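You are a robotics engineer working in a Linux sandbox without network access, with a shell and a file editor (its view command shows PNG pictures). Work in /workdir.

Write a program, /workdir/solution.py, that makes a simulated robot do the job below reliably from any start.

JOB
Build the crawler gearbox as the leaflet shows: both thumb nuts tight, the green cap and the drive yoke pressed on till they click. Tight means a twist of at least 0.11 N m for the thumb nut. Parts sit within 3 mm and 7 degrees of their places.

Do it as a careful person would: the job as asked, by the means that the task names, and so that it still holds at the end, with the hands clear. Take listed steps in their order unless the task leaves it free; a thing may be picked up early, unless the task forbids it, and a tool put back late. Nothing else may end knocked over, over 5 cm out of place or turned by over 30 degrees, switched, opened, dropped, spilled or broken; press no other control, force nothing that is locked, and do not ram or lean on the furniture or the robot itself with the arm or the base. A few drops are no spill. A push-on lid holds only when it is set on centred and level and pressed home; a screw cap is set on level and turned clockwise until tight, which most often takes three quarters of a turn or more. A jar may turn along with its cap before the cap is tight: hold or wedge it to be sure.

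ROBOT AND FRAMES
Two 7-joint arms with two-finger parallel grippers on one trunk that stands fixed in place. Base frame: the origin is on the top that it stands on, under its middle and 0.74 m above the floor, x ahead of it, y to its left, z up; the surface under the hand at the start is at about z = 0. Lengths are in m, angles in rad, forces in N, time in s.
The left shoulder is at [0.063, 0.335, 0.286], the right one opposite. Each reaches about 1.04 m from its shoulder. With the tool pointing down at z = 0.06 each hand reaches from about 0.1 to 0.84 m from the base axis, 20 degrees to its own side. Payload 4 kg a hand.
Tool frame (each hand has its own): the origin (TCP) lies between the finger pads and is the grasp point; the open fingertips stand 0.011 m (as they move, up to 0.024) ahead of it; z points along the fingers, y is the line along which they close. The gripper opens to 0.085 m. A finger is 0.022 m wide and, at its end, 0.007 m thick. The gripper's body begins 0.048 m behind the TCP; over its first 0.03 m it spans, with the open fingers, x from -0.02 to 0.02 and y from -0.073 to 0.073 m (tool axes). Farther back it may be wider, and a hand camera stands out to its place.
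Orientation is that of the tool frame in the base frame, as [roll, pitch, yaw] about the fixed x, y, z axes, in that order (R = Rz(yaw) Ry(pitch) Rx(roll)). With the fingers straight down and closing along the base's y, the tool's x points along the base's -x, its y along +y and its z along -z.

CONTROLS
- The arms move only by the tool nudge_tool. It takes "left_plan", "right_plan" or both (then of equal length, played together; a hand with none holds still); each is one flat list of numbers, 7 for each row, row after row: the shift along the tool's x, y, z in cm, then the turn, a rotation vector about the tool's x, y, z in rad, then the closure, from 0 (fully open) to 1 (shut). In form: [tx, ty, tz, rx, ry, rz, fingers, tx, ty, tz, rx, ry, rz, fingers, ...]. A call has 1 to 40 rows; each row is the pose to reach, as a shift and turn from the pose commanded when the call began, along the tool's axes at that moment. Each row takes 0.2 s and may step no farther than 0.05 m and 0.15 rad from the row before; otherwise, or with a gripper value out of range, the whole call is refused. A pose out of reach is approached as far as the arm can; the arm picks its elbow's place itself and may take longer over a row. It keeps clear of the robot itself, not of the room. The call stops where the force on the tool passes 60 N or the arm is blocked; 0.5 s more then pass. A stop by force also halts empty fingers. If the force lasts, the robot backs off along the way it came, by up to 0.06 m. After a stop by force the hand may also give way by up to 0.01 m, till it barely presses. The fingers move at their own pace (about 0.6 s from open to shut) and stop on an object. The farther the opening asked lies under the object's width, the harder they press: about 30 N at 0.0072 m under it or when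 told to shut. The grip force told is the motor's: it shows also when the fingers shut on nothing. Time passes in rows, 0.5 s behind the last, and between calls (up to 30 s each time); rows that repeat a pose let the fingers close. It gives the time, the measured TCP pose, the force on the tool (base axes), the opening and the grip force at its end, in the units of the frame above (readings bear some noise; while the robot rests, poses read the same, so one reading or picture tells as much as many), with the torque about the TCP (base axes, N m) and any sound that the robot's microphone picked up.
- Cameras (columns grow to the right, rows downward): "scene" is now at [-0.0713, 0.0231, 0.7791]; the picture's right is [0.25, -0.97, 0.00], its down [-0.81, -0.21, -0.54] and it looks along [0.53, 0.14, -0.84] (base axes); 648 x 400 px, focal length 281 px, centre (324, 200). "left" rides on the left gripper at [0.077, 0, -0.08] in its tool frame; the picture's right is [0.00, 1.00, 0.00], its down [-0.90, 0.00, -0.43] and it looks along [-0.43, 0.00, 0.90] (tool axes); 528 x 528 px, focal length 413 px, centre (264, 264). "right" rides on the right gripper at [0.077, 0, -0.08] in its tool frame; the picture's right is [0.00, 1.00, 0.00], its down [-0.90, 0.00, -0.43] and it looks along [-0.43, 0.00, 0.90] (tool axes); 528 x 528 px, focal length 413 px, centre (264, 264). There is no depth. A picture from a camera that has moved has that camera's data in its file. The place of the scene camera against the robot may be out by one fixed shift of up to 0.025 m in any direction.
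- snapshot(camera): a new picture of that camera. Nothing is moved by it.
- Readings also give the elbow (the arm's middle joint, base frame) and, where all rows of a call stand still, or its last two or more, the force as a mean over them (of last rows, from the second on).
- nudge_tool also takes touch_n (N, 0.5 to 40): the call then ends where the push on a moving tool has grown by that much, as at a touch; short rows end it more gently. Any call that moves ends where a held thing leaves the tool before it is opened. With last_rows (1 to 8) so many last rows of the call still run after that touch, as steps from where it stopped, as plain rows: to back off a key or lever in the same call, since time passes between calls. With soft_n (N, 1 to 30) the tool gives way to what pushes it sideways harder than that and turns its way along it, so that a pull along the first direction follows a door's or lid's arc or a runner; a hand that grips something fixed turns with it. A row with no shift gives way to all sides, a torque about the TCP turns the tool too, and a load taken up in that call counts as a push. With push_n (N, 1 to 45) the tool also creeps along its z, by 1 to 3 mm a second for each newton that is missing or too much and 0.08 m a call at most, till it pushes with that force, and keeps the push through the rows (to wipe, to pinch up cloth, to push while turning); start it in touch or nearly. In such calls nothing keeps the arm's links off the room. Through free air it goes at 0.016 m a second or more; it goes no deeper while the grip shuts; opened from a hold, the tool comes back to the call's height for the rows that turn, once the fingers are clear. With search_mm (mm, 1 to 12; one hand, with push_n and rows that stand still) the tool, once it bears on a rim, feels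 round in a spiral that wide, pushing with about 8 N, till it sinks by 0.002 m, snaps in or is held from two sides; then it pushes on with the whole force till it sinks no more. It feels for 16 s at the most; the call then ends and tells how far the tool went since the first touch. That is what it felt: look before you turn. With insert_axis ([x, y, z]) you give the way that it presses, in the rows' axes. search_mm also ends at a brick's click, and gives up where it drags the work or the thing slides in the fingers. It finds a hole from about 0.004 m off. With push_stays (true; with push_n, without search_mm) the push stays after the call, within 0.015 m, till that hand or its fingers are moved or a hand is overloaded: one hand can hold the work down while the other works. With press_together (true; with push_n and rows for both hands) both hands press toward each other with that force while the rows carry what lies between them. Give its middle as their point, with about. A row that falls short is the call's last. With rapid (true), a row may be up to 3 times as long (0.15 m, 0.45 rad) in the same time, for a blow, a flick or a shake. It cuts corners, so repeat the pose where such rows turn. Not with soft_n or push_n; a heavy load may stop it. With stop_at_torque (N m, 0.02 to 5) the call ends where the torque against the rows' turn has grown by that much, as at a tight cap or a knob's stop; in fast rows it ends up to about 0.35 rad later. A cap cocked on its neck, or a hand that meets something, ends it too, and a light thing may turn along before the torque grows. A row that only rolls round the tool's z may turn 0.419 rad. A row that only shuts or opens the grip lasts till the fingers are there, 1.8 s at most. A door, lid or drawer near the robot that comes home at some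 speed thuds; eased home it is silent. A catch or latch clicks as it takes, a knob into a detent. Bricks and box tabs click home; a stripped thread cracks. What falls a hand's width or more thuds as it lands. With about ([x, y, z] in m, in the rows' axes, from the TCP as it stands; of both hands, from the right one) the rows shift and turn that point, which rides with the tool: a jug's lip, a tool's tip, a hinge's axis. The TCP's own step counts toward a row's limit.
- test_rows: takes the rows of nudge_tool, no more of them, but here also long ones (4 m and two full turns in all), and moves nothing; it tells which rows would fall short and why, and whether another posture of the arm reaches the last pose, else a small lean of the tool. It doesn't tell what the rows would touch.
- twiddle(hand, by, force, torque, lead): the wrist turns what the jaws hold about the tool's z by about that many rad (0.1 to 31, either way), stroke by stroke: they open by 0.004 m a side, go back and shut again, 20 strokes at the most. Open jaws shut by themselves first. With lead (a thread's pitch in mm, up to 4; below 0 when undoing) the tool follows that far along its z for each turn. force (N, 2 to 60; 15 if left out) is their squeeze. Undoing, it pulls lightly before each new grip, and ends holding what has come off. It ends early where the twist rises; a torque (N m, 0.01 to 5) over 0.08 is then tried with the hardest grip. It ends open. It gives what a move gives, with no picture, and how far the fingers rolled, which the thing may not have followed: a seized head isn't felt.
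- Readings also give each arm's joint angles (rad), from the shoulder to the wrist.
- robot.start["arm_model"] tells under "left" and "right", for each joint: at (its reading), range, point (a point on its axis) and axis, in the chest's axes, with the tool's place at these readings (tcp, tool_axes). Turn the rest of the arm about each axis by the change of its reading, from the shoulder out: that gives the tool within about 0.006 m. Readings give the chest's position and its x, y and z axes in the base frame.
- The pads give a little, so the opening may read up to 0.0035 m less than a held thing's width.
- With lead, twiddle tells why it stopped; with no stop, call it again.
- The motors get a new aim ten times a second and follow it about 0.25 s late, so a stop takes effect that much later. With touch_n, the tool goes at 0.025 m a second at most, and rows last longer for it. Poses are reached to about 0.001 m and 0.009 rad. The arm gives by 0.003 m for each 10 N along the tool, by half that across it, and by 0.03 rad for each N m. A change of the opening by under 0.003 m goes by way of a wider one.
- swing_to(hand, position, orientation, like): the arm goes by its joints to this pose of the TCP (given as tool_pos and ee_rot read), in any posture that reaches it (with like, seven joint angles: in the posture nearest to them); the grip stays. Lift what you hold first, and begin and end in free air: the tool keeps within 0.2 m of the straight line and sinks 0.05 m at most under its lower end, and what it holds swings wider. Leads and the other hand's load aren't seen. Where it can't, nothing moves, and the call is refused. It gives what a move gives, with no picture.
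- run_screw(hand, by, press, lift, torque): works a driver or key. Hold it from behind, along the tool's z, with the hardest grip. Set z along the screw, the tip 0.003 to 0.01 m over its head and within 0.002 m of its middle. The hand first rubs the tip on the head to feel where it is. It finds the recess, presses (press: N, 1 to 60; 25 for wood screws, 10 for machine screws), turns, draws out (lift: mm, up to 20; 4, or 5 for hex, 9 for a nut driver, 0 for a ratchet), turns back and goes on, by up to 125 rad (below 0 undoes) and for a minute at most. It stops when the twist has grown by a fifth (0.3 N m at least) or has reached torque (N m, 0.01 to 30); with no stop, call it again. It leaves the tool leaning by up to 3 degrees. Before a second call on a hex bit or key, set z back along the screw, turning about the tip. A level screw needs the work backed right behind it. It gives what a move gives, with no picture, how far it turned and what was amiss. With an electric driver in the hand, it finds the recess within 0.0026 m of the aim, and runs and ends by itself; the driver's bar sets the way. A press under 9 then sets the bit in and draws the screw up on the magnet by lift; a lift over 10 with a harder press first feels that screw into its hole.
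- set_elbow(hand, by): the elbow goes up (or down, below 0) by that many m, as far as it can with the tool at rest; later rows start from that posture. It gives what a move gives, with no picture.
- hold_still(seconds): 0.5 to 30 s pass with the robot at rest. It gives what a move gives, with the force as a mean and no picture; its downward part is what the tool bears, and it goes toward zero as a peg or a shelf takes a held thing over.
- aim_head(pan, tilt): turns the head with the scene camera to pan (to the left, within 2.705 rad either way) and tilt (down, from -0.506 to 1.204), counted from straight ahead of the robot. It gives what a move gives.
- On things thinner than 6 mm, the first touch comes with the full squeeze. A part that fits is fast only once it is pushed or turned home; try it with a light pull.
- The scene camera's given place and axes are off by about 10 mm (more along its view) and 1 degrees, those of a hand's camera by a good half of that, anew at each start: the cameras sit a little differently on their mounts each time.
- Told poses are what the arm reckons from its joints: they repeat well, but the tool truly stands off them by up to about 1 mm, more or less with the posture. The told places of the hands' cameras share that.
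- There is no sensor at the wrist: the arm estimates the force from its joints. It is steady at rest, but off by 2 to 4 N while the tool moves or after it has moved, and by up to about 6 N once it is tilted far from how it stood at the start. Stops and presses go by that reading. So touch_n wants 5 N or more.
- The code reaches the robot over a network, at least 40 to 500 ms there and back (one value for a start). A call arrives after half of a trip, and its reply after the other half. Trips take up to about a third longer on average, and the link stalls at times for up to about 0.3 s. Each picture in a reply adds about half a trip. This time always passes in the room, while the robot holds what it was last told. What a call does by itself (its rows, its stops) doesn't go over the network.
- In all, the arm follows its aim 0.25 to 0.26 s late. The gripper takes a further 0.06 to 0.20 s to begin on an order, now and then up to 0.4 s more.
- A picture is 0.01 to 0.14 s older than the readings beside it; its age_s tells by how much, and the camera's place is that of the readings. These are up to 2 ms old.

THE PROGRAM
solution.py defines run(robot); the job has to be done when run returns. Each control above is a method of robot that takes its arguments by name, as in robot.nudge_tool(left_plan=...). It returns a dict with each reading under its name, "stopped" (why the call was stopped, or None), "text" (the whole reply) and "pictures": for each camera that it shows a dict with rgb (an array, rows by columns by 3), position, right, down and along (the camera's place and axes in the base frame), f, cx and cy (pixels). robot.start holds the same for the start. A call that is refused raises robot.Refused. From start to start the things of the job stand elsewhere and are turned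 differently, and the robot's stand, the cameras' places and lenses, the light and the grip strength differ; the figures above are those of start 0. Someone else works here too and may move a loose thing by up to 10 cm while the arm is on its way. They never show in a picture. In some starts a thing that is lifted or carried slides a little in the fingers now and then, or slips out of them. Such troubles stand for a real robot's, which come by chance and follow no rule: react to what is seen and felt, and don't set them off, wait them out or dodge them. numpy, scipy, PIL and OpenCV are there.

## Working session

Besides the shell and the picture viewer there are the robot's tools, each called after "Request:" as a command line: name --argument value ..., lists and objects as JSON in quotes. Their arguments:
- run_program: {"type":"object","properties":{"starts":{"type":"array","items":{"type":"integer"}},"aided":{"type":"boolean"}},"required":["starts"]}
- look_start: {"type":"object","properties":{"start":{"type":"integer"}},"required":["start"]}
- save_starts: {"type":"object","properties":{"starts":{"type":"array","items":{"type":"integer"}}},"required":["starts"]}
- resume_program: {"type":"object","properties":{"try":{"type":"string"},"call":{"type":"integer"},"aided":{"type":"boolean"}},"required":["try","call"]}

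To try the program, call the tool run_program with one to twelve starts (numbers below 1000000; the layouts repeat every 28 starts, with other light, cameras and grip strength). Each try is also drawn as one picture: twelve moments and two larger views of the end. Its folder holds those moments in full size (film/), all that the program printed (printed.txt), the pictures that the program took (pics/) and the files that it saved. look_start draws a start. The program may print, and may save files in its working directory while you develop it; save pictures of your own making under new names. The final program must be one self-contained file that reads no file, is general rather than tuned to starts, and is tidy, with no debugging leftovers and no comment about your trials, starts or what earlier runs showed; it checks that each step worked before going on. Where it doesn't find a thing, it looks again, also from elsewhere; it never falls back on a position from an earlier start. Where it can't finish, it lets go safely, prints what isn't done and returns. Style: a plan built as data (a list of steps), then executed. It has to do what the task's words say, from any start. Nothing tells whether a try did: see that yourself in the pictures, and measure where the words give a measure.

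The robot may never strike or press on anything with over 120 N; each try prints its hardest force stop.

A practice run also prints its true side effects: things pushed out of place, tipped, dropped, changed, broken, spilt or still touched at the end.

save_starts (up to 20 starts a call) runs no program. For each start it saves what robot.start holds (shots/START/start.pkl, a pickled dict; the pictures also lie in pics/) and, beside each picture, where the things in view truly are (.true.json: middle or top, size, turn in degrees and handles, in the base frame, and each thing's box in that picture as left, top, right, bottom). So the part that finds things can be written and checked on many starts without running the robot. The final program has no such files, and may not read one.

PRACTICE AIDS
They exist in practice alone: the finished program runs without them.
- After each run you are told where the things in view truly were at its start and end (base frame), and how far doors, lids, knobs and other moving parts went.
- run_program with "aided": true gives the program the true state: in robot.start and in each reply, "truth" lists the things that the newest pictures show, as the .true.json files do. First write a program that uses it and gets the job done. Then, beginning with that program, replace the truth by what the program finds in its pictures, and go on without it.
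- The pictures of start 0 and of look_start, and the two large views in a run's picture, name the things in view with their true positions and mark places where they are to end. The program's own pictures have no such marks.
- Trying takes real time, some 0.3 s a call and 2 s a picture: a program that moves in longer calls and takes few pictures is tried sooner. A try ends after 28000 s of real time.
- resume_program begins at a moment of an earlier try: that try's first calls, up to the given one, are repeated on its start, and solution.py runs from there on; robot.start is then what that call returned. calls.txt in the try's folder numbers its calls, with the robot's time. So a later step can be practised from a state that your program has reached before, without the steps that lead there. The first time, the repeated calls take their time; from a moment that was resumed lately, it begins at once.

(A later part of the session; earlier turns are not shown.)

```bash
cd /workdir; cat src/40_hand* src/45_bench*
```

```text
# ---------------------------------------------------------------------------
# The hands
# ---------------------------------------------------------------------------

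FULL_OPENING = 0.0851
HALF_PAD = 11 * MM
UPPER_ARM, FOREARM, WRIST = 0.4208, 0.3143, 0.3095
GIVE = 0.3 * MM
OPEN_ZONE = np.array([[0.22, -0.17], [0.33, 0.17]])
ABOVE_PARTS, ROOM_TO_SWING, ABOVE_ALL = 0.12, 0.26, 0.40


@dataclass(frozen=True)
class Pose:
    """A pose of the tool: head is the way to its camera's side, toward which it may lean."""
    position: np.ndarray
    head: float
    lean: float = 0.0

    @cached_property
    def frame(self):
        return Frame(self.position, turned(self.head, self.lean) * (1, -1, -1))

    def moved(self, shift):
        return replace(self, position=self.position + shift)

    def back(self, distance):
        return self.moved(-distance * self.frame.axes[:, 2])

    def at_height(self, z):
        return self.moved((z - self.position[2]) * UP)

    @property
    def upright(self):
        return replace(self, lean=0.0)

    @property
    def gate(self):
        """The nearest pose in the middle of the table, where the hand is free to turn."""
        return replace(self, position=np.append(np.clip(self.position[:2], *OPEN_ZONE), self.position[2]))


def fingertip_lead(opening):
    """How far the fingertips stand ahead of the TCP."""
    return np.interp(opening / MM, (0, 8, 17, 25, 34, 51, 68, 85), (24, 24.3, 24.4, 23.7, 23.1, 20.6, 16.8, 11)) * MM


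def gripper_spheres(opening):
    """Spheres (x, y, z, radius) in the tool's frame that cover fingers, body, wrist and camera."""
    tip, half = fingertip_lead(opening) / MM, opening / 2 / MM
    spheres = [(x * side, (half + out) * finger, tip - back, radius)
               for finger in (-1, 1) for side in (-1, 1)
               for x, out, back, radius in ((2.5, 3.5, 3, 3.5), (7.5, 3.5, 3, 3.5), (6, 5, 12, 5), (5, 7, 23, 7),
                                            (6, 13, 37, 11), (6, 20, 54, 14), (4, 18, 74, 17))]
    spheres += [(0, 0, -z, radius) for z, radius in ((72, 24), (105, 42), (140, 46), (190, 48), (250, 48), (310, 55))]
    spheres += [(x, y, -95, 22) for x in (55, 80) for y in (-12, 12)]
    return np.array(spheres) * MM


def room(poses, opening, obstacles):
    """The least distance between the gripper at any of these poses and the obstacles."""
    spheres = gripper_spheres(opening)
    centres = np.array([pose.frame.at(spheres[:, :3]) for pose in poses])
    return (obstacles.query(centres, distance_upper_bound=0.08)[0] - spheres[:, 3]).min()


def angle_about(axis, start, end):
    return np.arctan2(np.linalg.det([axis, start, end]), start @ end)


class Hand:
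    """One arm with its gripper and camera. It keeps its own measure of where the base is."""

    def __init__(self, robot, side):
        self.robot, self.side, self.shoulder = robot, side, SHOULDERS[side]
        self.sign = 1 if side == "left" else -1
        self.mount, self.base = np.zeros(6), None
        self.closure, self.parked, self.clicked = 0.0, False, False
        self.read(robot.start)
        self.aim = self.pose

    def read(self, reply):
        axes = Rotation.from_euler("xyz", reply[self.side + "_ee_rot"]).as_matrix()
        self.tool = Frame(np.array(reply[self.side + "_tool_pos"], float), axes)
        self.pose = Pose(self.tool.origin, np.arctan2(axes[0, 1], -axes[1, 1]), np.arctan2(-axes[2, 0], -axes[2, 2]))
        self.opening, self.angles = reply[self.side + "_opening"], reply[self.side + "_joint angles"]
        self.elbow = np.array(reply[self.side + "_elbow"], float)
        self.push = max(0.0, -axes[:, 2] @ reply[self.side + "_wrist_force"])
        self.clicked |= bool(re.search(r"heard:.*(snap|click)", reply["text"]))
        return reply

    @property
    def along_base(self):
        """The heading along the base at which this hand works with ease."""
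        return nearest(self.base.yaw, np.pi, -self.sign * QUARTER)

    @property
    def elbow_drift(self):
        """How far the elbow has swung outward from where the plain posture has it."""
        wrist = self.tool.at(-WRIST * UP) - self.shoulder
        return self.sign * (self.elbow - self.shoulder) @ heading(bearing_of(wrist) + QUARTER)

    @property
    def elbow_room(self):
        """How far the elbow stands within the shoulder's line, beyond which there may be a wall."""
        return self.sign * (self.shoulder - self.elbow)[1]

    def joints(self, pose):
        """The arm's plain posture at a pose, with the elbow up; None where it is out of reach."""
        x, _, along = pose.frame.axes.T
        wrist = pose.position - WRIST * along - self.shoulder
        span, azimuth = np.linalg.norm(wrist), bearing_of(wrist)
        if not 0.252 < span < 0.722 or apart(wrist, -2 * self.shoulder * LEFT) < 0.16:
            return None
        elbow = np.pi - np.arccos((UPPER_ARM ** 2 + FOREARM ** 2 - span ** 2) / (2 * UPPER_ARM * FOREARM))
        raised = np.arccos(wrist[2] / span) - np.arcsin(FOREARM * np.sin(elbow) / span)
        _, hinge, forearm = turned(azimuth, raised + elbow).T
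        wrist_hinge, bend = np.cross(forearm, along), np.arccos(forearm @ along)
        if abs(angle_about(forearm, hinge, wrist_hinge)) > 2.0:
            wrist_hinge, bend = -wrist_hinge, -bend
        twist, roll = angle_about(forearm, hinge, wrist_hinge), angle_about(along, np.cross(along, wrist_hinge), x)
        if abs(bend) > 2.0 or abs(roll) > 2.75:
            return None
        return [-self.sign * azimuth, raised, 0.0, elbow, self.sign * twist, bend, self.sign * roll]

    def at_ease(self, pose):
        """Whether a pose lies well within the limits of the elbow and the wrist."""
        posture = self.joints(pose)
        return posture is not None and posture[3] < 2.3 and abs(posture[6]) < 2.5

    def line(self, start, end, step):
        """Poses on the straight way from start to end, turned so that the wrist does not wind up."""
        first, last = (bearing_of(pose.position - self.shoulder) for pose in (start, end))
        turn = wrap(end.head - last) - wrap(start.head - first) + wrap(last - first)
        if abs(wrap(turn)) < 0.1:
            turn = wrap(turn)
        count = np.ceil(max(np.linalg.norm(end.position - start.position) / step,
                            np.hypot(turn, end.lean - start.lean) / 0.13, 1))
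        return [Pose(start.position + (end.position - start.position) * share, start.head + turn * share,
                     start.lean + (end.lean - start.lean) * share) for share in np.arange(1, count + 1) / count]

    def way(self, waypoints, step=0.03):
        return [pose for start, end in zip(waypoints, waypoints[1:]) for pose in self.line(start, end, step)]

    def route(self, start, end, opening, obstacles):
        """The waypoints of the simplest free way above the parts, or None. Where it must, the hand
        comes upright first, and goes by the middle of the table."""
        def ways_out(pose):
            pose = pose.at_height(max(high if high < ROOM_TO_SWING else low, ABOVE_PARTS))
            return [pose], [pose, pose.upright], [pose, pose.upright, pose.upright.gate], \
                [pose, pose.gate, pose.upright.gate]

        low, high = sorted((start.position[2], end.position[2]))
        margin = min(15 * MM, room([start, end], opening, obstacles) - 2 * MM)
        for out, back in sorted(itertools.product(ways_out(start), ways_out(end)), key=lambda pair: sum(map(len, pair))):
            waypoints = out + back[::-1] + [end]
            way = self.way([start] + waypoints)[2:]
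            if all(map(self.joints, way)) and room(way, opening, obstacles) > margin:
                return waypoints
        return None

    def middle_for(self, pose):
        """An easy pose in the middle of the table from which to make for this one."""
        return replace(pose.upright.gate, head=-self.sign * QUARTER)

    def gets_to(self, pose, opening, obstacles):
        return bool(self.joints(pose) and self.route(self.middle_for(pose), pose, opening, obstacles))

    def rows(self, poses):
        rows = []
        for pose in poses:
            step = self.aim.frame.relative(pose.frame)
            rows += [*(step.origin * 100), *Rotation.from_matrix(step.axes).as_rotvec(), self.closure]
        return {self.side + "_plan": [float(value) for value in rows]}

    def play(self, poses, **options):
        """Run through the poses in one call; tells why it ended before the last, if it did."""
        reply = self.read(self.robot.nudge_tool(**self.rows(poses), **options))
        short = np.linalg.norm(self.pose.position - poses[-1].position) > 8 * MM
        ended = reply["stopped"] or ("out of reach" if short else None)
        if "push_n" in options:
            self.aim = self.pose.back(-GIVE * self.push)
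        else:
            self.aim = self.pose if ended else poses[-1]
        return ended

    def glide(self, *waypoints, step=0.03):
        """Go through free air by straight lines, in stretches that are short where the elbow has little room."""
        way = self.way((self.aim,) + waypoints, step)
        while way:
            if abs(self.elbow_drift) > 0.125 or self.elbow_drift > max(0.02, self.elbow_room):
                self.tuck_elbow()
            count = int(np.clip(2 + self.elbow_room / 0.02, 2, 10))
            stretch, way = way[:count], way[count:]
            if ended := self.play(stretch + stretch[-1:]):
                raise Trouble(f"the {self.side} hand did not get there: {ended}")

    def tuck_elbow(self):
        posture = self.joints(self.aim)
        if posture and posture[5] > 0.3 and np.abs(np.subtract(posture, self.angles)).max() < 0.9:
            self.swing(self.aim)
        else:
            self.read(self.robot.set_elbow(hand=self.side, by=0.2))

    def rise(self, direction, z):
        """Draw away from the parts, slowly at first, till the TCP is at least this high."""
        if self.aim.position[2] < z:
            self.glide(self.aim.moved(0.02 * direction), step=0.01)
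            self.glide(self.aim.moved(max(0.0, z - self.aim.position[2]) / direction[2] * direction))

    def swing(self, pose):
        """Go by the joints, which ends exactly at the pose and in the plain posture."""
        like = self.joints(pose)
        if like is None:
            raise Trouble(f"out of the {self.side} hand's reach")
        angles = Rotation.from_matrix(pose.frame.axes).as_euler("xyz")
        reply = self.read(self.robot.swing_to(hand=self.side, position=pose.position.tolist(),
                                              orientation=angles.tolist(), like=[float(j) for j in like]))
        self.aim = self.pose if reply["stopped"] else pose
        if reply["stopped"]:
            raise Trouble(f"the {self.side} hand did not get there: {reply['stopped']}")

    def travel(self, pose, obstacles):
        """Go to a pose above the things on the table. Only a far leaning hand is left as it comes."""
        waypoints = None if self.parked else self.route(self.aim, pose, self.opening, obstacles)
        if waypoints is None:
            self.play(self.line(self.aim, self.aim.at_height(max(self.aim.position[2], ROOM_TO_SWING)), 0.02))
            self.swing(self.middle_for(pose).at_height(ABOVE_ALL))
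            self.parked = False
            waypoints = self.route(self.aim, pose, self.opening, obstacles)
        if waypoints is None:
            raise Trouble(f"there is no free way for the {self.side} hand")
        self.glide(*waypoints)
        if pose.lean > -0.35:
            self.straighten(pose)

    def straighten(self, pose):
        """Swing into the plain posture; where the arm is far from it, high above the table."""
        if np.abs(np.subtract(self.joints(pose), self.angles)).max() > 0.9 and pose.position[2] < ROOM_TO_SWING:
            high = pose.at_height(ROOM_TO_SWING)
            self.glide(high)
            self.swing(high)
            self.glide(pose)
        self.swing(pose)

    def park(self, obstacles):
        if not self.parked:
            if self.aim.position[2] < ROOM_TO_SWING:
                self.travel(self.middle_for(self.aim).at_height(max(self.aim.position[2], ABOVE_PARTS)), obstacles)
            self.glide(self.aim.at_height(max(ABOVE_ALL, self.aim.position[2])))
            self.swing(Pose(np.array([0.5, 0.33 * self.sign, 0.6]), 0.0, -0.6))
            self.parked = True

    def feel(self, pose, step=2.5 * MM):
        """Go slowly toward a pose, till a touch ends the way; tells how much of it is left."""
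        start, way = self.aim, pose.position - self.aim.position
        if self.play(self.line(start, pose, step) + [pose], touch_n=6.0):
            self.aim = start.moved(way * ((self.pose.position - start.position) @ way) / (way @ way))
        return np.linalg.norm(pose.position - self.aim.position)

    def grip(self, opening):
        self.closure = float(np.clip(1 - opening / FULL_OPENING, 0, 1))
        self.play([self.aim] * 3)

    def twiddle(self, angle, torque):
        """Turn a nut on its thread; tells whether it stopped at the torque, and how far it rolled."""
        reply = self.read(self.robot.twiddle(hand=self.side, by=angle, lead=1.0, torque=torque))
        self.aim, self.closure = self.pose, float(np.clip(1 - self.opening / FULL_OPENING, 0, 1))
        return "torque asked for" in (reply["stopped"] or ""), abs(reply["fingers rolled"])

    def look(self):
        self.play([self.aim] * 2)
        return View(self.robot.snapshot(camera=self.side)["pictures"][self.side], self.mount)


# ---------------------------------------------------------------------------
# Looking over the table
# ---------------------------------------------------------------------------

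SURVEY = ((0.34, 0.12, 1.57), (0.34, 0.30, -1.57), (0.22, 0.22, 0.0), (0.20, 0.02, -0.3))


class Bench:
    """The two hands, of which one works at a time, and what their cameras have seen."""

    def __init__(self, robot):
        self.hands = [Hand(robot, "left"), Hand(robot, "right")]
        self.hand = self.hands[0]
        self.table = Table()
        self.asides, self.overviews = itertools.cycle((0.0, 0.018, -0.015, -0.005, 0.01)), {}
        self.inspector, self.earlier, self.earlier_loose = None, [], None

    def use(self, hand):
        for other in self.hands:
            if other is not hand:
                other.park(self.table.obstacles())
        self.hand = hand

    def go(self, pose):
        self.hand.travel(pose, self.table.obstacles())

    def look_from(self, pose):
        self.go(pose)
        return self.hand.look()

    def look_around(self, hand, aside):
        """Views of this hand's half of the table; with another aside, from a little elsewhere."""
        self.use(hand)
        hand.park(self.table.obstacles())
        hand.grip(FULL_OPENING)
        poses = [Pose(np.array([x, (y + aside) * hand.sign, 0.33]), (head + 8 * aside) * hand.sign)
                 for x, y, head in SURVEY]
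        views = [self.look_from(poses[0])]
        for pose in poses[1:]:
            hand.glide(pose)
            views.append(hand.look())
        return views

    def survey(self):
        """Calibrate the cameras, list the parts, map the obstacles and look at the empty base."""
        views, aside = [], next(self.asides)
        for hand in self.hands:
            own = self.look_around(hand, aside)
            if hand.base is None:
                self.calibrate(views + own)
                for view in own:
                    view.set_mount(hand.mount)
            self.overviews[hand] = aside, own
            views += own
        rack = find_rack(views)
        self.table.loose = find_shafts(views, rack)
        for view in views:
            self.table.note(view)
        if not self.table.listed(BRIDGE):
            raise Trouble("the bridge is not seen")
        self.table.map_out(views, self.hand.base, rack)
        self.remember(self.inspect(self.hand))

    def look_again(self):
        """Bring the list of loose parts up to date with new views of the whole table."""
        aside = next(self.asides)
        for hand in self.hands:
            for view in self.look_around(hand, aside):
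                self.table.note(view)

    def calibrate(self, survey):
        hand, base = self.hand, first_of(map(find_base, survey))
        if base is None:
            raise Trouble("the gearbox's base is not seen")
        sightings, outward = [], bearing_of(base.origin - hand.shoulder)
        for head in outward + hand.sign * np.array([2.4, 0.8, -0.8, -2.4]):
            view = self.look_from(Pose(base.origin * (1, 1, 0) + 0.18 * UP + 0.04 * heading(head), head))
            seen = find_base(view)
            sightings += screw_sightings(view, seen) if seen else []
        hand.mount, base = calibrate(sightings, base)
        along = nearest(base.yaw, np.pi, outward)
        for x, z, head in ((STUDS[0], 0.12, along), (STUDS[1], 0.12, along), (0, 0.085, along),
                           (0, 0.085, outward + hand.sign * 2.4)):
            sightings += screw_sightings(self.look_from(Pose(base.at([x, 0, z]), head)), base)
        hand.mount, hand.base = calibrate(sightings, base)

    def inspect(self, hand):
        """Views of the gearbox from both sides, always from the same places."""
        self.use(hand)
        hand.grip(FULL_OPENING)
        return [self.look_from(Pose(hand.base.at(0.14 * UP) - 0.02 * heading(head), head))
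                for head in hand.along_base + np.array([-1.4, 1.4])]

    def remember(self, views):
        """Keep views of the gearbox as it should be, to tell later what has fallen onto it."""
        self.inspector, self.earlier = self.hand, views
        self.earlier_loose = np.concatenate([self.table.clutter] + [part.outline for part in self.table.loose])

    def vantages(self, hand, place):
        """Poses from which a hand can look at a place closely, from up to three sides."""
        obstacles = self.table.obstacles()

        def free(pose):
            return (hand.at_ease(pose) and room([pose], FULL_OPENING, obstacles) > 12 * MM
                    and hand.gets_to(pose, FULL_OPENING, obstacles))

        choices = list(itertools.product((0.115, 0.17), (0.15, -0.2, 0.45), (0.0, 0.4, -0.4, 0.8, -0.8)))
        sides = [[Pose(place, side + aside, lean).back(distance) for distance, lean, aside in choices]
                 for side in bearing_of(place - hand.shoulder) + np.array([-2.0, 0.0, 2.0])]
        return list(filter(None, (first_of(filter(free, poses)) for poses in sides)))

    def leads(self, kind, near, changes):
        """Places where a missing part may lie: what has changed on and around the gearbox, the
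        place where it was last, and what has changed on the rest of the table."""
        def nearest_of(novelties):
            places = filter(self.table.covers, places_of(kind, novelties))
            return sorted(places, key=lambda place: apart(place, near))[:4]

        yield from nearest_of(changes)
        yield np.append(near[:2], 12 * MM)
        known = np.concatenate([part.outline for part in self.table.loose + self.table.built + self.table.rests])
        for hand in sorted(self.hands, key=lambda hand: -hand.sign * near[1]):
            aside, earlier = self.overviews[hand]
            views = self.look_around(hand, aside)
            yield from nearest_of([Novelty.since(view, old, known) for view, old in zip(views, earlier)])

    def seek(self, kind, near):
        """Find a part that has fallen or was moved, on the gearbox or on the table, and list it."""
        changes = [Novelty.since(view, earlier, self.earlier_loose)
                   for view, earlier in zip(self.inspect(self.inspector), self.earlier)]
        examined = []
        for place in self.leads(kind, near, changes):
            if all(np.linalg.norm(place - other) > 12 * MM for other in examined):
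                examined.append(place)
                if part := self.examine(kind, place, changes):
                    self.table.loose.append(part)
                    return

    def examine(self, kind, place, changes):
        """Look closely at a place; gives the part of this kind that lies there, or None."""
        options = [(hand, self.vantages(hand, place)) for hand in self.hands]
        hand, poses = max(options, key=lambda option: (len(option[1]), option[0] is self.inspector))
        self.use(hand)
        hand.grip(FULL_OPENING)
        views, changes = [self.look_from(pose) for pose in poses], changes * (hand is self.inspector)
        novelties = [Novelty.besides(view, self.table.points()) for view in views] + changes
        return find_stray(kind, list(filter(None, (novelty.around(kind, place) for novelty in novelties))), views)
```

```bash
cd /workdir; cat src/50_job* src/90_run*; cat dev_tail.py; cat t32.py
```

```text
# ---------------------------------------------------------------------------
# Taking hold of a part
# ---------------------------------------------------------------------------

LEANS = (-1.15, 0.66)


@dataclass(frozen=True)
class Approach:
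    """How a part is taken: by which hand, how it is turned, set aside and opened, the direction that
    it comes from, and by how much it then leans on to tip the part toward the upright. Only from a
    direct approach can the part be built in."""
    hand: Hand
    head: float
    lean: float
    aside: float
    opening: float
    out: np.ndarray
    turn: float
    direct: bool

    def pose(self, part):
        """A direct approach has the usual grip. Else the pads cover as much of the part as they can
        while the fingertips stay off the ground, before and after the part is tipped."""
        kind, (_, low, top) = part.kind, part.kind.body[0]
        if self.direct:
            return Pose(part.frame.at(kind.tip * UP), self.head).back(fingertip_lead(kind.width))
        line = part.frame.at(np.linspace(low, top, 9)[:, None] * MM * UP)
        pose = Pose(line[4], self.head, self.lean)
        line, corners = pose.frame.local(line), pose.frame.local(part.frame.at(kind.corners))
        x, z = np.mgrid[-12:12.1:1, -10:16.1:0.5].reshape(2, -1) * MM
        inside = np.minimum(HALF_PAD - np.abs(line[:, :1] - x), z - line[:, 2:])
        merit = inside.clip(0, 4 * MM).mean(axis=0) - 0.03 * np.hypot(x, z)
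        may_drop = 4 * MM * kind.flat
        for lean, gap in ((self.lean, 1.5 * MM), (self.lean + self.turn, 1.5 * MM - may_drop)):
            up = Pose(ZERO, self.head, lean).frame.axes[2]
            merit -= (corners @ up).min() + gap > x * up[0] + z * up[2] - HALF_PAD * abs(up[0])
        best = merit.argmax()
        shift = pose.frame.axes @ (x[best], 0, z[best]) + self.aside * heading(self.head)
        return pose.moved(shift).back(fingertip_lead(kind.width))


def approaches(part, hand):
    """The ways in which a hand might take a part, each with a cost that does not yet count room."""
    kind, axis = part.kind, part.frame.axes[:, 2]
    heads = part.frame.yaw + np.arange(0, 2 * np.pi, np.pi if kind is BRIDGE else np.pi / 12)
    leans = (0.0, 0.25, 0.45, 0.65) + ((-0.3, -0.7, -1.0) if part.astray else ())
    for head, lean, aside, slack in itertools.product(heads, leans, (0.0, 5 * MM, -5 * MM), (12 * MM, 6 * MM)):
        direct = not (part.astray or lean or aside)
        skew, tilt = abs(axis @ heading(head + QUARTER)), np.arctan2(axis @ heading(head), axis[2])
        out = UP if part.astray or kind.rest else turned(head, lean)[:, 2]
        for goal in (0.0, QUARTER, -QUARTER, np.pi) if part.astray else (0.0,):
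            turn, left = wrap(goal - tilt), abs(np.sin(goal) if kind.reversible else goal / QUARTER)
            if within(lean + turn, LEANS) and skew < (0.55 if kind.flat else 0.3) and not (aside and abs(turn) > 0.6):
                cost = (0.5 * abs(wrap(head - hand.along_base)) + 8 * abs(lean) + 2.5 * bool(aside)
                        + (4 * abs(lean + turn) if part.astray else 7 * (not direct))
                        + 15 * skew + 30 * left + 4 * (slack < 10 * MM) + hand.parked * (0.5 + 3 * part.astray))
                yield cost, Approach(hand, head, lean, aside, kind.width + slack, out, turn, direct)


@dataclass
class Grasp:
    """A part in a hand: its frame in the tool's axes and, as it is seen, in the camera's."""
    part: Part
    approach: Approach
    hold: Frame
    seen: Frame = None

    @property
    def hand(self):
        return self.approach.hand

    @property
    def frame(self):
        return self.hand.tool.carrying(self.hold)

    @property
    def middle(self):
        return self.frame.at(self.part.kind.height / 2 * UP)

    @property
    def holds(self):
        return abs(self.hand.opening - self.part.kind.width) < 4.5 * MM

    def pose_for(self, place, head):
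        """The tool's pose that has the part's foot, upright, at this place."""
        pose = Pose(ZERO, head)
        return pose.moved(place - pose.frame.at(self.hold.origin))

    def pose_to_rest(self, place, head):
        """The tool's pose that has the part, tipped as was planned, resting on this place."""
        pose = Pose(ZERO, head, self.approach.lean + self.approach.turn)
        corners = pose.frame.carrying(self.hold).at(self.part.kind.corners)
        return pose.moved(place - np.append(corners[:, :2].mean(axis=0), corners[:, 2].min()))

    def head_for(self, yaw, period):
        """The hand's heading that gives the part this yaw."""
        return nearest(self.hand.pose.head + yaw - self.frame.yaw, period, self.hand.along_base)

    def watch(self):
        """Look whether the part is still held, and follow it where it has slid along the fingers."""
        view, kind = self.hand.look(), self.part.kind
        if not self.holds:
            raise Trouble(f"the {kind.name} has slipped out")
        if self.seen is None:
            frame, _ = fit([view], kind.edges + kind.marks, self.frame, shifts(AHEAD, LEFT), 1.5 * MM)
        else:
            frame, slides = view.told.carrying(self.seen), np.linspace(-6, 6, 49) * MM
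            support = votes([view], kind.edges + kind.marks, frame, -slides[:, None] * UP)
            slide = slides[np.argmax(support * (1 - 0.03 * np.abs(slides) / MM))]
            frame, self.hold = frame.moved(-slide * UP), self.hold.moved(slide * UP)
        self.seen = view.told.relative(frame)


# ---------------------------------------------------------------------------
# The job
# ---------------------------------------------------------------------------

CRUISE = 88 * MM
NUT_TORQUE = 0.18
TRIES = 12


class Job:
    def __init__(self, robot):
        self.bench = Bench(robot)
        self.table = self.bench.table
        self.troubles = Trouble, robot.Refused
        self.grasp, self.way_out = None, UP
        self.lost_at, self.tried, self.had_trouble = None, [], False

    def penalty(self, hand, pose):
        """What was tried before in this step is chosen less readily."""
        return sum(6 for other, old in self.tried if other is hand and abs(wrap(old.head - pose.head)) < 0.4
                   and apart(old.position, pose.position) < 0.02)

    # Fetching a part

    def choose_part(self, kind):
        """The part of this kind to take next. One that has gone missing is looked for first."""
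        base = self.bench.hand.base.origin
        if self.lost_at is not None:
            self.bench.seek(kind, self.lost_at)
            self.lost_at = None
        if not self.table.listed(kind) and kind.rest:
            self.table.loose.append(Part(kind, self.table.rest_of(kind)))
        if not self.table.listed(kind):
            self.bench.look_again()
        if not self.table.listed(kind):
            self.bench.seek(kind, base)
        if not self.table.listed(kind):
            raise Trouble(f"no {kind.name} is in sight")
        return min(self.table.listed(kind),
                   key=lambda part: (not part.examined, self.table.amid_clutter(part), apart(part.middle, base)))

    def choose_approach(self, part):
        """The best way to take a part: as upright as can be, within easy reach, with room to spare."""
        obstacles, least, best = self.table.obstacles(without=part), np.inf, None
        options = [option for hand in self.bench.hands for option in approaches(part, hand)]
        for cost, approach in sorted(options, key=lambda option: option[0]):
            if cost >= least:
                break
            hand, pose = approach.hand, approach.pose(part)
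            above = pose.moved(0.1 * approach.out)
            way = [pose] + hand.line(pose, above, 0.012)
            postures = [hand.joints(step) for step in way]
            if None in postures:
                continue
            spare = room(way, approach.opening, obstacles)
            cost += (np.interp(spare / MM, (-1, 3, 12), (28, 9, 0)) + self.penalty(hand, pose)
                     + 3 * max(0, abs(postures[0][6]) - 2) + 8 * max(0, abs(postures[0][3] - 1.7) - 0.6))
            if spare > -1 * MM and cost < least and hand.gets_to(above, approach.opening, obstacles):
                least, best = cost, approach
        if best is None:
            self.lose(part)
            raise Trouble(f"there is no room to take the {part.kind.name}")
        self.tried.append((best.hand, best.pose(part)))
        return best

    def lose(self, part):
        """Strike a part off the list, so that it is looked for anew."""
        self.table.loose = [other for other in self.table.loose if other is not part]
        self.lost_at = part.middle

    def locate(self, part, approach):
        """Measure a part from straight above and from over its grasp; gives the approach to match."""
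        kind, hand, known = part.kind, approach.hand, part.frame
        above = approach.pose(part).moved(0.1 * approach.out)
        beyond, obstacles = above.moved(-0.055 * heading(above.head)), self.table.obstacles()
        fits = room([beyond], approach.opening, obstacles) > 15 * MM and hand.gets_to(beyond, approach.opening, obstacles)
        views = [self.bench.look_from(beyond if fits else above)]
        self.table.note(views[0])
        if part not in self.table.loose:
            self.lost_at = known.origin if self.table.lacks(kind) else None
        if part not in self.table.listed(kind) or apart(known.origin, part.frame.origin) > 8 * MM:
            raise Trouble(f"the {kind.name} is not where it was")
        motions = shifts(AHEAD, LEFT) + (shifts(UP) + turns(0.08, UP) if kind is BRIDGE else [])
        part.frame, _ = fit(views, kind.edges, part.frame, motions, 3 * MM if part.examined else 8 * MM)
        if kind is BRIDGE:
            part.frame = right_way_round(views, kind.edges, part.frame)
            approach = replace(approach, head=nearest(part.frame.yaw, np.pi, approach.head))
        hand.glide(above)
        hand.swing(approach.pose(part).moved(0.045 * approach.out))
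        views.append(hand.look())
        part.frame, _ = fit(views, kind.edges, part.frame, motions)
        self.shares = [fit([view], kind.edges, part.frame, shifts(AHEAD, LEFT), 0)[1] for view in views]
        if (min(self.shares) < 0.25 or np.mean(self.shares) < 0.45) and not part.examined:
            self.lose(part)
            raise Trouble(f"the {kind.name} is not seen clearly")
        if kind is YOKE:
            part.frame = find_prongs(views, part.frame)
        return approach

    def pick(self, part):
        kind, approach = part.kind, self.choose_approach(part)
        hand = approach.hand
        self.bench.use(hand)
        hand.grip(approach.opening)
        if part.astray:
            self.bench.go(approach.pose(part).moved(0.1 * approach.out))
        else:
            self.way_out = approach.out
            approach = self.locate(part, approach)
        pose = approach.pose(part)
        hand.glide(pose.moved(0.03 * approach.out))
        allowed = (1 if approach.direct else 2.5) * MM
        if all(hand.feel(pose, step) > allowed for step in (4 * MM, 1.5 * MM)):
            if part.examined:
                self.lose(part)
            raise Trouble(f"the fingers touched something beside the {kind.name}")
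        hand.grip(0)
        hold = hand.tool.relative(part.frame)
        grasp = Grasp(part, approach, hold.moved(-hand.tool.local(part.middle)[1] * LEFT))
        if not grasp.holds:
            self.lose(part)
            hand.grip(approach.opening)
            raise Trouble(f"the fingers did not close on the {kind.name}")
        self.table.loose.remove(part)
        self.grasp = grasp
        if approach.direct:
            grasp.watch()
        self.lift()

    def lift(self):
        grasp = self.grasp
        bottom = grasp.frame.at(grasp.part.kind.corners)[:, 2].min()
        height = grasp.hand.aim.position[2] - bottom + CRUISE
        grasp.hand.rise(self.way_out, max(height, 0.15) if grasp.approach.turn else height)
        self.way_out = UP

    def resting_poses(self):
        """Poses that put the held part down, best first: the bridge on its stand, any other part on
        a free spot from which it can be taken next."""
        grasp, hand, kind = self.grasp, self.grasp.hand, self.grasp.part.kind
        if kind is BRIDGE:
            stand = self.table.rest_of(BRIDGE)
            yield grasp.pose_to_rest(stand.origin, grasp.head_for(stand.yaw, np.pi))
            return
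        obstacles = self.table.obstacles()
        spots = self.table.cells[::3, ::3].reshape(-1, 3)
        free = obstacles.query(spots + 10 * MM * UP)[0] - kind.reach
        costs = (np.linalg.norm(spots[:, :2] - grasp.frame.origin[:2], axis=1) + 8 * np.maximum(0.035 - free, 0)
                 + 2 * np.maximum(np.linalg.norm(spots[:, :2] - np.clip(spots[:, :2], *OPEN_ZONE), axis=1) - 0.06, 0))
        axis = grasp.pose_to_rest(ZERO, 0.0).frame.carrying(grasp.hold).axes[:, 2]
        next_lean = 0.0 if abs(axis[0]) < 0.7 else 0.55 if axis[0] > 0 or kind.reversible else -1.0
        for index in [index for index in np.argsort(costs) if free[index] > 12 * MM and costs[index] < 0.6]:
            for turn in sorted(np.arange(-5, 7) * np.pi / 6, key=abs):
                pose = grasp.pose_to_rest(spots[index], hand.aim.head + turn)
                again = Pose(spots[index], pose.head, next_lean).back(0.03)
                way, next_way = ([end.moved(z * UP) for z in (0.0, 0.05, 0.1)] for end in (pose, again))
                if (all(map(hand.at_ease, way)) and any(all(map(other.at_ease, next_way)) for other in self.bench.hands)
                        and room(way + next_way, kind.width + 12 * MM, obstacles) > 12 * MM
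                        and not self.penalty(hand, pose)):
                    yield pose

    def set_down(self):
        """Put the held part down by feel, tipped as was planned."""
        grasp, hand, kind = self.grasp, self.grasp.hand, self.grasp.part.kind
        obstacles = self.table.obstacles()
        for pose in itertools.chain(itertools.islice(self.resting_poses(), 60), [grasp.approach.pose(grasp.part)]):
            above = pose.at_height(max(hand.aim.position[2], pose.position[2] + CRUISE))
            if hand.route(hand.aim, above, hand.opening, obstacles):
                break
        self.tried.append((hand, pose))
        self.bench.go(above)
        hand.glide(pose.moved(12 * MM * UP))
        hand.feel(pose.moved(-4 * MM * UP), step=1.5 * MM)
        if not grasp.holds:
            raise Trouble(f"the {kind.name} has slipped out")
        upward = grasp.frame.axes[2, 2]
        if (abs(upward) if kind.reversible else upward) > 0.9:
            foot = np.append(grasp.middle[:2], kind.rest * (kind is BRIDGE))
            self.table.loose.append(Part(kind, Frame(foot, turned(grasp.frame.yaw))))
        else:
            self.lost_at = grasp.middle
        self.let_go()

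    def let_go(self):
        hand, self.grasp = self.grasp.hand, None
        hand.grip(hand.opening + 8 * MM if hand.closure == 1 else hand.opening)
        hand.rise(UP, max(ABOVE_PARTS, hand.aim.position[2] + 0.03))

    # Building a part in

    def insert(self, step):
        """Bring the held part over its pin or pocket and feel it down, searching where it sticks."""
        grasp, hand = self.grasp, self.grasp.hand
        periods = {BRIDGE: 2 * np.pi, YOKE: np.pi}
        head = grasp.head_for(hand.base.yaw, periods[step.kind]) if step.kind in periods else hand.along_base
        self.bench.go(grasp.pose_for(hand.base.at([step.x, 0, CRUISE]), head))
        if step.mouth + 8 * MM < CRUISE:
            hand.glide(grasp.pose_for(hand.base.at([step.x, 0, step.mouth + 8 * MM]), head))
            hand.swing(hand.aim)
        allowed = step.mouth - step.seat - 3 * MM if step.fastening else 2.5 * MM
        hand.clicked = False
        for move in ("feel", "search") * 3 + ("feel",):
            grasp.watch()
            if self.height_above(step) < allowed:
                return
            if move == "feel":
                hand.feel(hand.aim.moved(-(self.height_above(step) + 2 * MM) * UP))
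            else:
                hand.play([hand.aim] * 3, push_n=10, search_mm=3)
            if self.height_above(step) < allowed and grasp.holds:
                return
        raise Trouble(f"the {step.name} does not go on")

    def height_above(self, step):
        return self.grasp.hand.base.local(self.grasp.frame.origin)[2] - step.seat

    def snap_on(self, step):
        """Press ever harder till the part clicks. One that then resists a light pull is on, too."""
        hand = self.grasp.hand
        for force in (10, 15, 15, 20, 25):
            if not hand.clicked:
                hand.play([hand.aim] * 8, push_n=force)
        if not hand.clicked:
            hand.glide(hand.pose.back(0.5 * MM))
            if hand.feel(hand.aim.moved(8 * MM * UP), step=0.5 * MM) < 2 * MM:
                raise Trouble(f"the {step.name} does not click")

    def screw_down(self, step):
        """Turn the nut till the torque stops it, and a further try does not turn it on."""
        hand, stopped = self.grasp.hand, False
        for _ in range(8):
            stopped_before, (stopped, rolled) = stopped, hand.twiddle(25.0, NUT_TORQUE)
            if stopped and stopped_before and rolled < 1.5:
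                return
        raise Trouble(f"the {step.name} does not get tight")

    def accept(self, step):
        """Tell from two views whether the part sits in its place; if so, count it as built in.
        One that sits too high is listed, to be taken again."""
        hand = self.bench.hand
        seat = Frame(hand.base.at([step.x, 0, step.seat]), hand.base.axes)
        views = self.bench.inspect(hand)
        frame = find_seated(views, step.kind, seat)
        if frame is None:
            return False
        self.lost_at = None
        self.table.loose = [part for part in self.table.loose if apart(part.middle, seat.origin) > 14 * MM]
        if seat.local(frame.origin)[2] > 1.7 * MM and not step.fastening:
            self.table.loose.append(Part(step.kind, frame, examined=True))
            return False
        self.table.built.append(Part(step.kind, seat))
        self.bench.remember(views)
        return True

    def attempt(self, step):
        """One go at a step; tells whether it is done. After trouble the part may have fallen into its
        place. A part that cannot be taken upright is first set down where it can."""
        if self.had_trouble and not step.fastening and self.accept(step):
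            return True
        self.pick(self.choose_part(step.kind))
        if not self.grasp.approach.direct:
            self.set_down()
            return False
        self.insert(step)
        if step.fastening:
            {"snap": self.snap_on, "screw": self.screw_down}[step.fastening](step)
        self.let_go()
        self.lost_at = self.bench.hand.base.at([step.x, 0, step.seat])
        if not self.accept(step):
            raise Trouble(f"the {step.name} does not sit in its place")
        return True

    def recover(self):
        """Put down what is held or note where it was lost, and bring the hand up."""
        hand, grasp = self.bench.hand, self.grasp
        hand.play([hand.aim] * 3)
        if grasp and grasp.holds:
            self.lift()
            self.set_down()
            return
        if grasp:
            part, self.grasp = grasp.part, None
            hand.grip(part.kind.width + 8 * MM)
            if part.kind.rest and not part.astray and apart(grasp.frame.origin, part.frame.origin) < 15 * MM:
                self.table.loose.append(replace(part, examined=False))
            else:
                self.lost_at = grasp.middle
        hand.rise(self.way_out, ABOVE_PARTS)
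        self.way_out = UP

    def persist(self, name, action):
        """Repeat an action till it tells that it is done, clearing up after each trouble."""
        self.tried, self.had_trouble, untidy = [], False, False
        for _ in range(TRIES):
            try:
                if untidy:
                    self.recover()
                untidy = False
                if action():
                    return True
            except self.troubles as trouble:
                print(f"{name}: {trouble}")
                self.had_trouble = untidy = True
        return False

    def prepare(self):
        self.bench.survey()
        return True

    def withdraw(self):
        self.recover()
        for hand in sorted(self.bench.hands, key=lambda hand: hand is not self.bench.hand):
            hand.park(self.table.obstacles())
        return True


def run(robot):
    job = Job(robot)
    steps = list(PLAN)
    if job.persist("looking over the table", job.prepare):
        while steps and job.persist(steps[0].name, partial(job.attempt, steps[0])):
            steps.pop(0)
    job.persist("withdrawing the hands", job.withdraw)
    print("Not done: " + ", ".join(step.name for step in steps) if steps else "The gearbox is built.")
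# ---- dev tail ----
import os as _os, traceback as _tb, time as _time
np.set_printoptions(precision=1, suppress=True, linewidth=200)
_S={'n':0,'calls':0,'tag':'init','job':None,'drop':None}
def log(*a):
    with open('log.txt','a') as f: _print(*a,file=f)
_print=print
def print(*a): log('!!',*a)
class _Robot:
    def __init__(s,r): s._r=r;s.start=r.start;s.Refused=r.Refused
    def __getattr__(s,name):
        f=getattr(s._r,name)
        def g(**k):
            _S['calls']+=1;r=f(**k)
            if r.get('clock',0)>4400: raise RuntimeError('dev time limit')
            if 'clock' in r and name!='snapshot':
                _S['last']=r;gr=_S['job'].grasp
                if gr and gr.holds and r[gr.hand.side+'_opening']<gr.hand.opening-0.002: log('  LOST #%d'%_S['calls'],name,'from',gr.frame.origin*1000,'to',np.array(r[gr.hand.side+'_tool_pos'])*1000,r[gr.hand.side+'_opening'])
            if name=='set_elbow': h=[h for h in _S['job'].bench.hands if h.side==k['hand']][0];log(' ELBOW',h.side,'%.0f'%(h.elbow_drift*1000),h.pose.position*1000,'h%.2f l%.2f'%(h.pose.head,h.pose.lean),h.elbow*1000,np.array(r[h.side+'_elbow'])*1000)
            if 'left_elbow' in r and r['left_elbow'][1]>0.376 and _S['calls']>8: log(' ELBOW left %d'%(r['left_elbow'][1]*1000),'#%d'%_S['calls'],name,np.array(r['left_tool_pos'])*1000,r['left_joint angles'])
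            side=k.get('hand') or ('left' if 'left_plan' in k else 'right')
            opt={a:b for a,b in k.items() if a not in('left_plan','right_plan','hand','position','orientation','like','camera')}
            extra=[l for l in r['text'].split('\n') if not any(l.startswith(p) for p in('left_','right_','left joints','right joints','clock','chest','head pan','stops so far'))]
            if name!='snapshot' and (extra or 'push_n' in opt):
                log('  #%d'%_S['calls'],name,opt,'t%.0f'%r['clock'],np.array(r[side+'_tool_pos'])*1000,'F',r[side+'_wrist_force'],'M',r[side+'_moment'],'w%.1f'%(r[side+'_opening']*1000),' | '.join(extra).replace('the force on the tool changed by as much as was asked; the commanded pose now lies on the row\'s line, as far along as the tool got','TOUCH').replace('; the commanded pose is now the measured one','').replace('the right tool ','').replace('the left tool ','').replace(' (right hand)','').replace(' (left hand)','')[:420])
            return r
        return g
_look=Hand.look
def look(s):
    v=_look(s);_S['n']+=1;j=_S['job'];g=j.grasp if j else None
    _pk.dump(dict(pic=_pic(v),mount=s.mount,side=s.side,tool=(s.tool.origin,s.tool.axes),base=s.base and (s.base.origin,s.base.axes),opening=s.opening,held=g and (g.part.kind.name,g.hold.origin,g.hold.axes)),open('v%03d_%s.pkl'%(_S['n'],_S['tag']),'wb'))
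    return v
Hand.look=look
_play=Hand.play
def play(s,poses,**o):
    g=_S['job'].grasp
    if _S['drop'] is not None and g and s.closure==1 and not o and g.seen is not None and poses[0] is not s.aim:
        k=_S['drop'];_S['drop']-=len(poses)
        if _S['drop']<0 and k<37:
            _S['drop']=None;ps=poses[:k+2];rows=s.rows(ps);key=list(rows)[0];a=np.array(rows[key]).reshape(-1,7);a[k:,6]=max(0,1-(s.opening+.012)/FULL_OPENING)
            a=np.concatenate([a,a[-1:],a[-1:]])[:40];r=s.read(s.robot.nudge_tool(**{key:a.ravel().tolist()}));s.aim=s.pose if r['stopped'] else ps[-1]
            log('  DROP',g.part.kind.name,g.frame.origin*1000);_play(s,[s.aim]*4);return 'test'
    return _play(s,poses,**o)
Hand.play=play
def _wrapm(cls,name,after,before=None):
    f=getattr(cls,name)
    def g(s,*a,**k):
        if before: before(s,*a)
        r=f(s,*a,**k);after(s,r,*a);return r
    setattr(cls,name,g)
_tilt=lambda F:np.arccos(np.clip(F.axes[2,2],-1,1))
_wrapm(Bench,'calibrate',lambda s,r,*a:log('cal',s.hand.side,s.hand.mount*1000,s.hand.base.origin*1000,round(s.hand.base.yaw,4)))
_wrapm(Bench,'survey',lambda s,r:log('survey',len(s.table.loose),{k:n for k in _KINDS if (n:=[np.round(p.frame.origin[:2]*1000).astype(int).tolist() for p in s.table.loose if p.kind.name==k]) is not None and len(n)!=sum(st.kind.name==k for st in PLAN)}))
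_wrapm(Bench,'seek',lambda s,r,*a:None,lambda s,k,p:log(' seek',k.name,p*1000,'v%d'%_S['n']))
_wrapm(Bench,'examine',lambda s,r,k,p,c:log(' examined v%d'%_S['n'],p*1000,r and '%s tilt %.2f yaw %.2f astray %d'%(r.middle*1000,_tilt(r.frame),wrap(r.frame.yaw),r.astray)))
_ex=Bench.examine
def _examine(s,k,p,c):
    n=_S['n'];r=_ex(s,k,p,c);_dump(dict(kind=k,place=p,changes=c,earlier=s.earlier,el=s.earlier_loose.astype(np.float32),first=n+1,last=_S['n'],points=s.table.points().astype(np.float32),part=r,same=s.hand is s.inspector),'ex%03d.pkl'%_S['n']);return r
Bench.examine=_examine
_wrapm(Job,'choose_approach',lambda s,r,p:log(' approach',p.kind.name,p.frame.origin*1000,r.hand.side,'head %.2f lean %.2f'%(wrap(r.head),r.lean),'turn %.2f slack %.0f'%(r.turn,(r.opening-p.kind.width)*1000)+(' aside%.0f'%(r.aside*1000) if r.aside else ''),'call',_S['calls']))
_wrapm(Job,'locate',lambda s,r,p,a:log(' located v%d'%_S['n'],p.frame.origin*1000,'yaw %.3f'%p.frame.yaw,'shares %.2f %.2f'%tuple(s.shares)))
_wrapm(Job,'set_down',lambda s,r:log(' set_down',s.tried[-1][1].position*1000,'head %.2f lean %.2f'%(wrap(s.tried[-1][1].head),s.tried[-1][1].lean)))
_wrapm(Grasp,'watch',lambda s,r:log(' watch v%d'%_S['n'],'slide %.2f'%((s.hold.origin[2]-_S['hz'])*1000),'w%.1f'%(s.hand.opening*1000)),lambda s:_S.update(hz=s.hold.origin[2]))
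_wrapm(Job,'accept',lambda s,r,*a:log(' check v%d dz %.1f share %.2f'%(_S['n'],find_seated.last[0]*1000,find_seated.last[1]),r,'col %.2f'%find_seated.last[2]))
def _felt(s,r,*a,**k):
    g=_S['job'].grasp
    if g: log('   foot',s.base.local(g.frame.origin)*1000,'left %.1f'%(r*1000))
_wrapm(Hand,'feel',_felt)
def run(robot):
    robot=_Robot(robot);job=_S['job']=Job(robot);first=0
    try:
        if RESUME:
            job,first,_S['calls'],_S['n']=_undump(RESUME,robot);_S['job']=job
        elif not job.persist('survey',job.prepare): return
        rng=np.random.default_rng(int(abs(job.bench.hands[0].mount[0])*1e7)+SEED)
        for i,step in list(enumerate(PLAN))[first:LAST]:
            _dump((job,i,_S['calls'],_S['n']),'state%02d.pkl'%i);_S['tag']='%02d'%i;log('STEP',i,step.name,'call',_S['calls'])
            _S['drop']=int(rng.integers(2,30)) if rng.random()<DROP(i,step) else None
            if not job.persist(step.name,partial(job.attempt,step)): log('FAILED',step.name);break
        else: _dump((job,LAST,_S['calls'],_S['n']),'state%02d.pkl'%LAST);log('END call',_S['calls'])
        _S['drop']=None;job.persist('withdraw',job.withdraw)
    except Exception:
        log(_tb.format_exc()[-700:]);_print(_tb.format_exc()[-100:])
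        for h in job.bench.hands: log(h.side,h.pose.position*1000,round(h.pose.head,2),round(h.pose.lean,2),_S['last'][h.side+'_joint angles'])
from vhead import *
def covered(view,points):
    mask=np.zeros(view.rgb.shape[:2],np.uint8);cv2.fillConvexPoly(mask,cv2.convexHull((16*view.project(points)).astype(np.int32)),1,shift=4);return mask.view(bool)
BOX=np.array(list(itertools.product((4.1,7.6),(-5.1,5.1),(13.3,24.5))))*MM
def rough(view,frame):
    if not hasattr(view,'g'): view.g=np.sqrt(np.hypot(*np.gradient(view.image[...,1])))
    face=covered(view,frame.at(7.2*MM*CIRCLE+13.3*MM*UP))
    for s in (-1,1): face&=~covered(view,frame.at(BOX*(s,1,1)))
    return view.g[face].mean() if face.any() else 9
cases=[]
for f in sorted(glob.glob('runs/02[1-9]_*/log.txt')):
    run=f.split('/')[1];L=open(f).read()
    if 'STEP 18' not in L: continue
    L=L.split('STEP 18')[1].split('STEP 19')[0];m=re.findall(r'located v(\d+) \[(.*?)\] yaw (\S+)',L)
    if not m or 'True' not in L: continue
    m=m[-1];n=int(m[0]);F=Frame(np.array(m[1].split(),float)*MM,turned(float(m[2])))
    ns=sorted(int(f.split('/v')[-1][:3]) for f in glob.glob(f'runs/{run}/v*_18.pkl'))
    try: A=[loadv(run,k) for k in (n-1,n)];B=[loadv(run,k) for k in ns[-2:]]
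    except Exception as e: continue
    cases.append((run,A,F,B,fit(B,YOKE.edges,Frame(B[0].base.at([OUTPUT,0,.053]),B[0].base.axes),shifts(AHEAD,LEFT,UP))[0]))
if __name__=='__main__':
  yaws=np.arange(0,180,3)
  for run,A,F,B,G in cases:
    out=[]
    for V,X in ((A,F),(B,G)):
        W=[Frame(X.origin,turned(X.yaw+np.radians(y))) for y in yaws]
        r=np.array([[rough(v,w) for w in W] for v in V]);vo=np.array([votes(V,PRONGS,w,np.zeros((1,3)))[0] for w in W])
        s=lambda a:(yaws[a]+90)%180-90
        far=np.abs((yaws-yaws[r.sum(0).argmin()]+90)%180-90)>25
        out.append('rough %4d %4d both %4d m%.2f votes %4d ratio %4d'%(s(r[0].argmin()),s(r[1].argmin()),s(r.sum(0).argmin()),r.sum(0)[far].min()/r.sum(0).min(),s(vo.argmax()),s((vo/r.sum(0)).argmax())))
    print(run[:3],run[9:].rjust(2),' | '.join(out))
```

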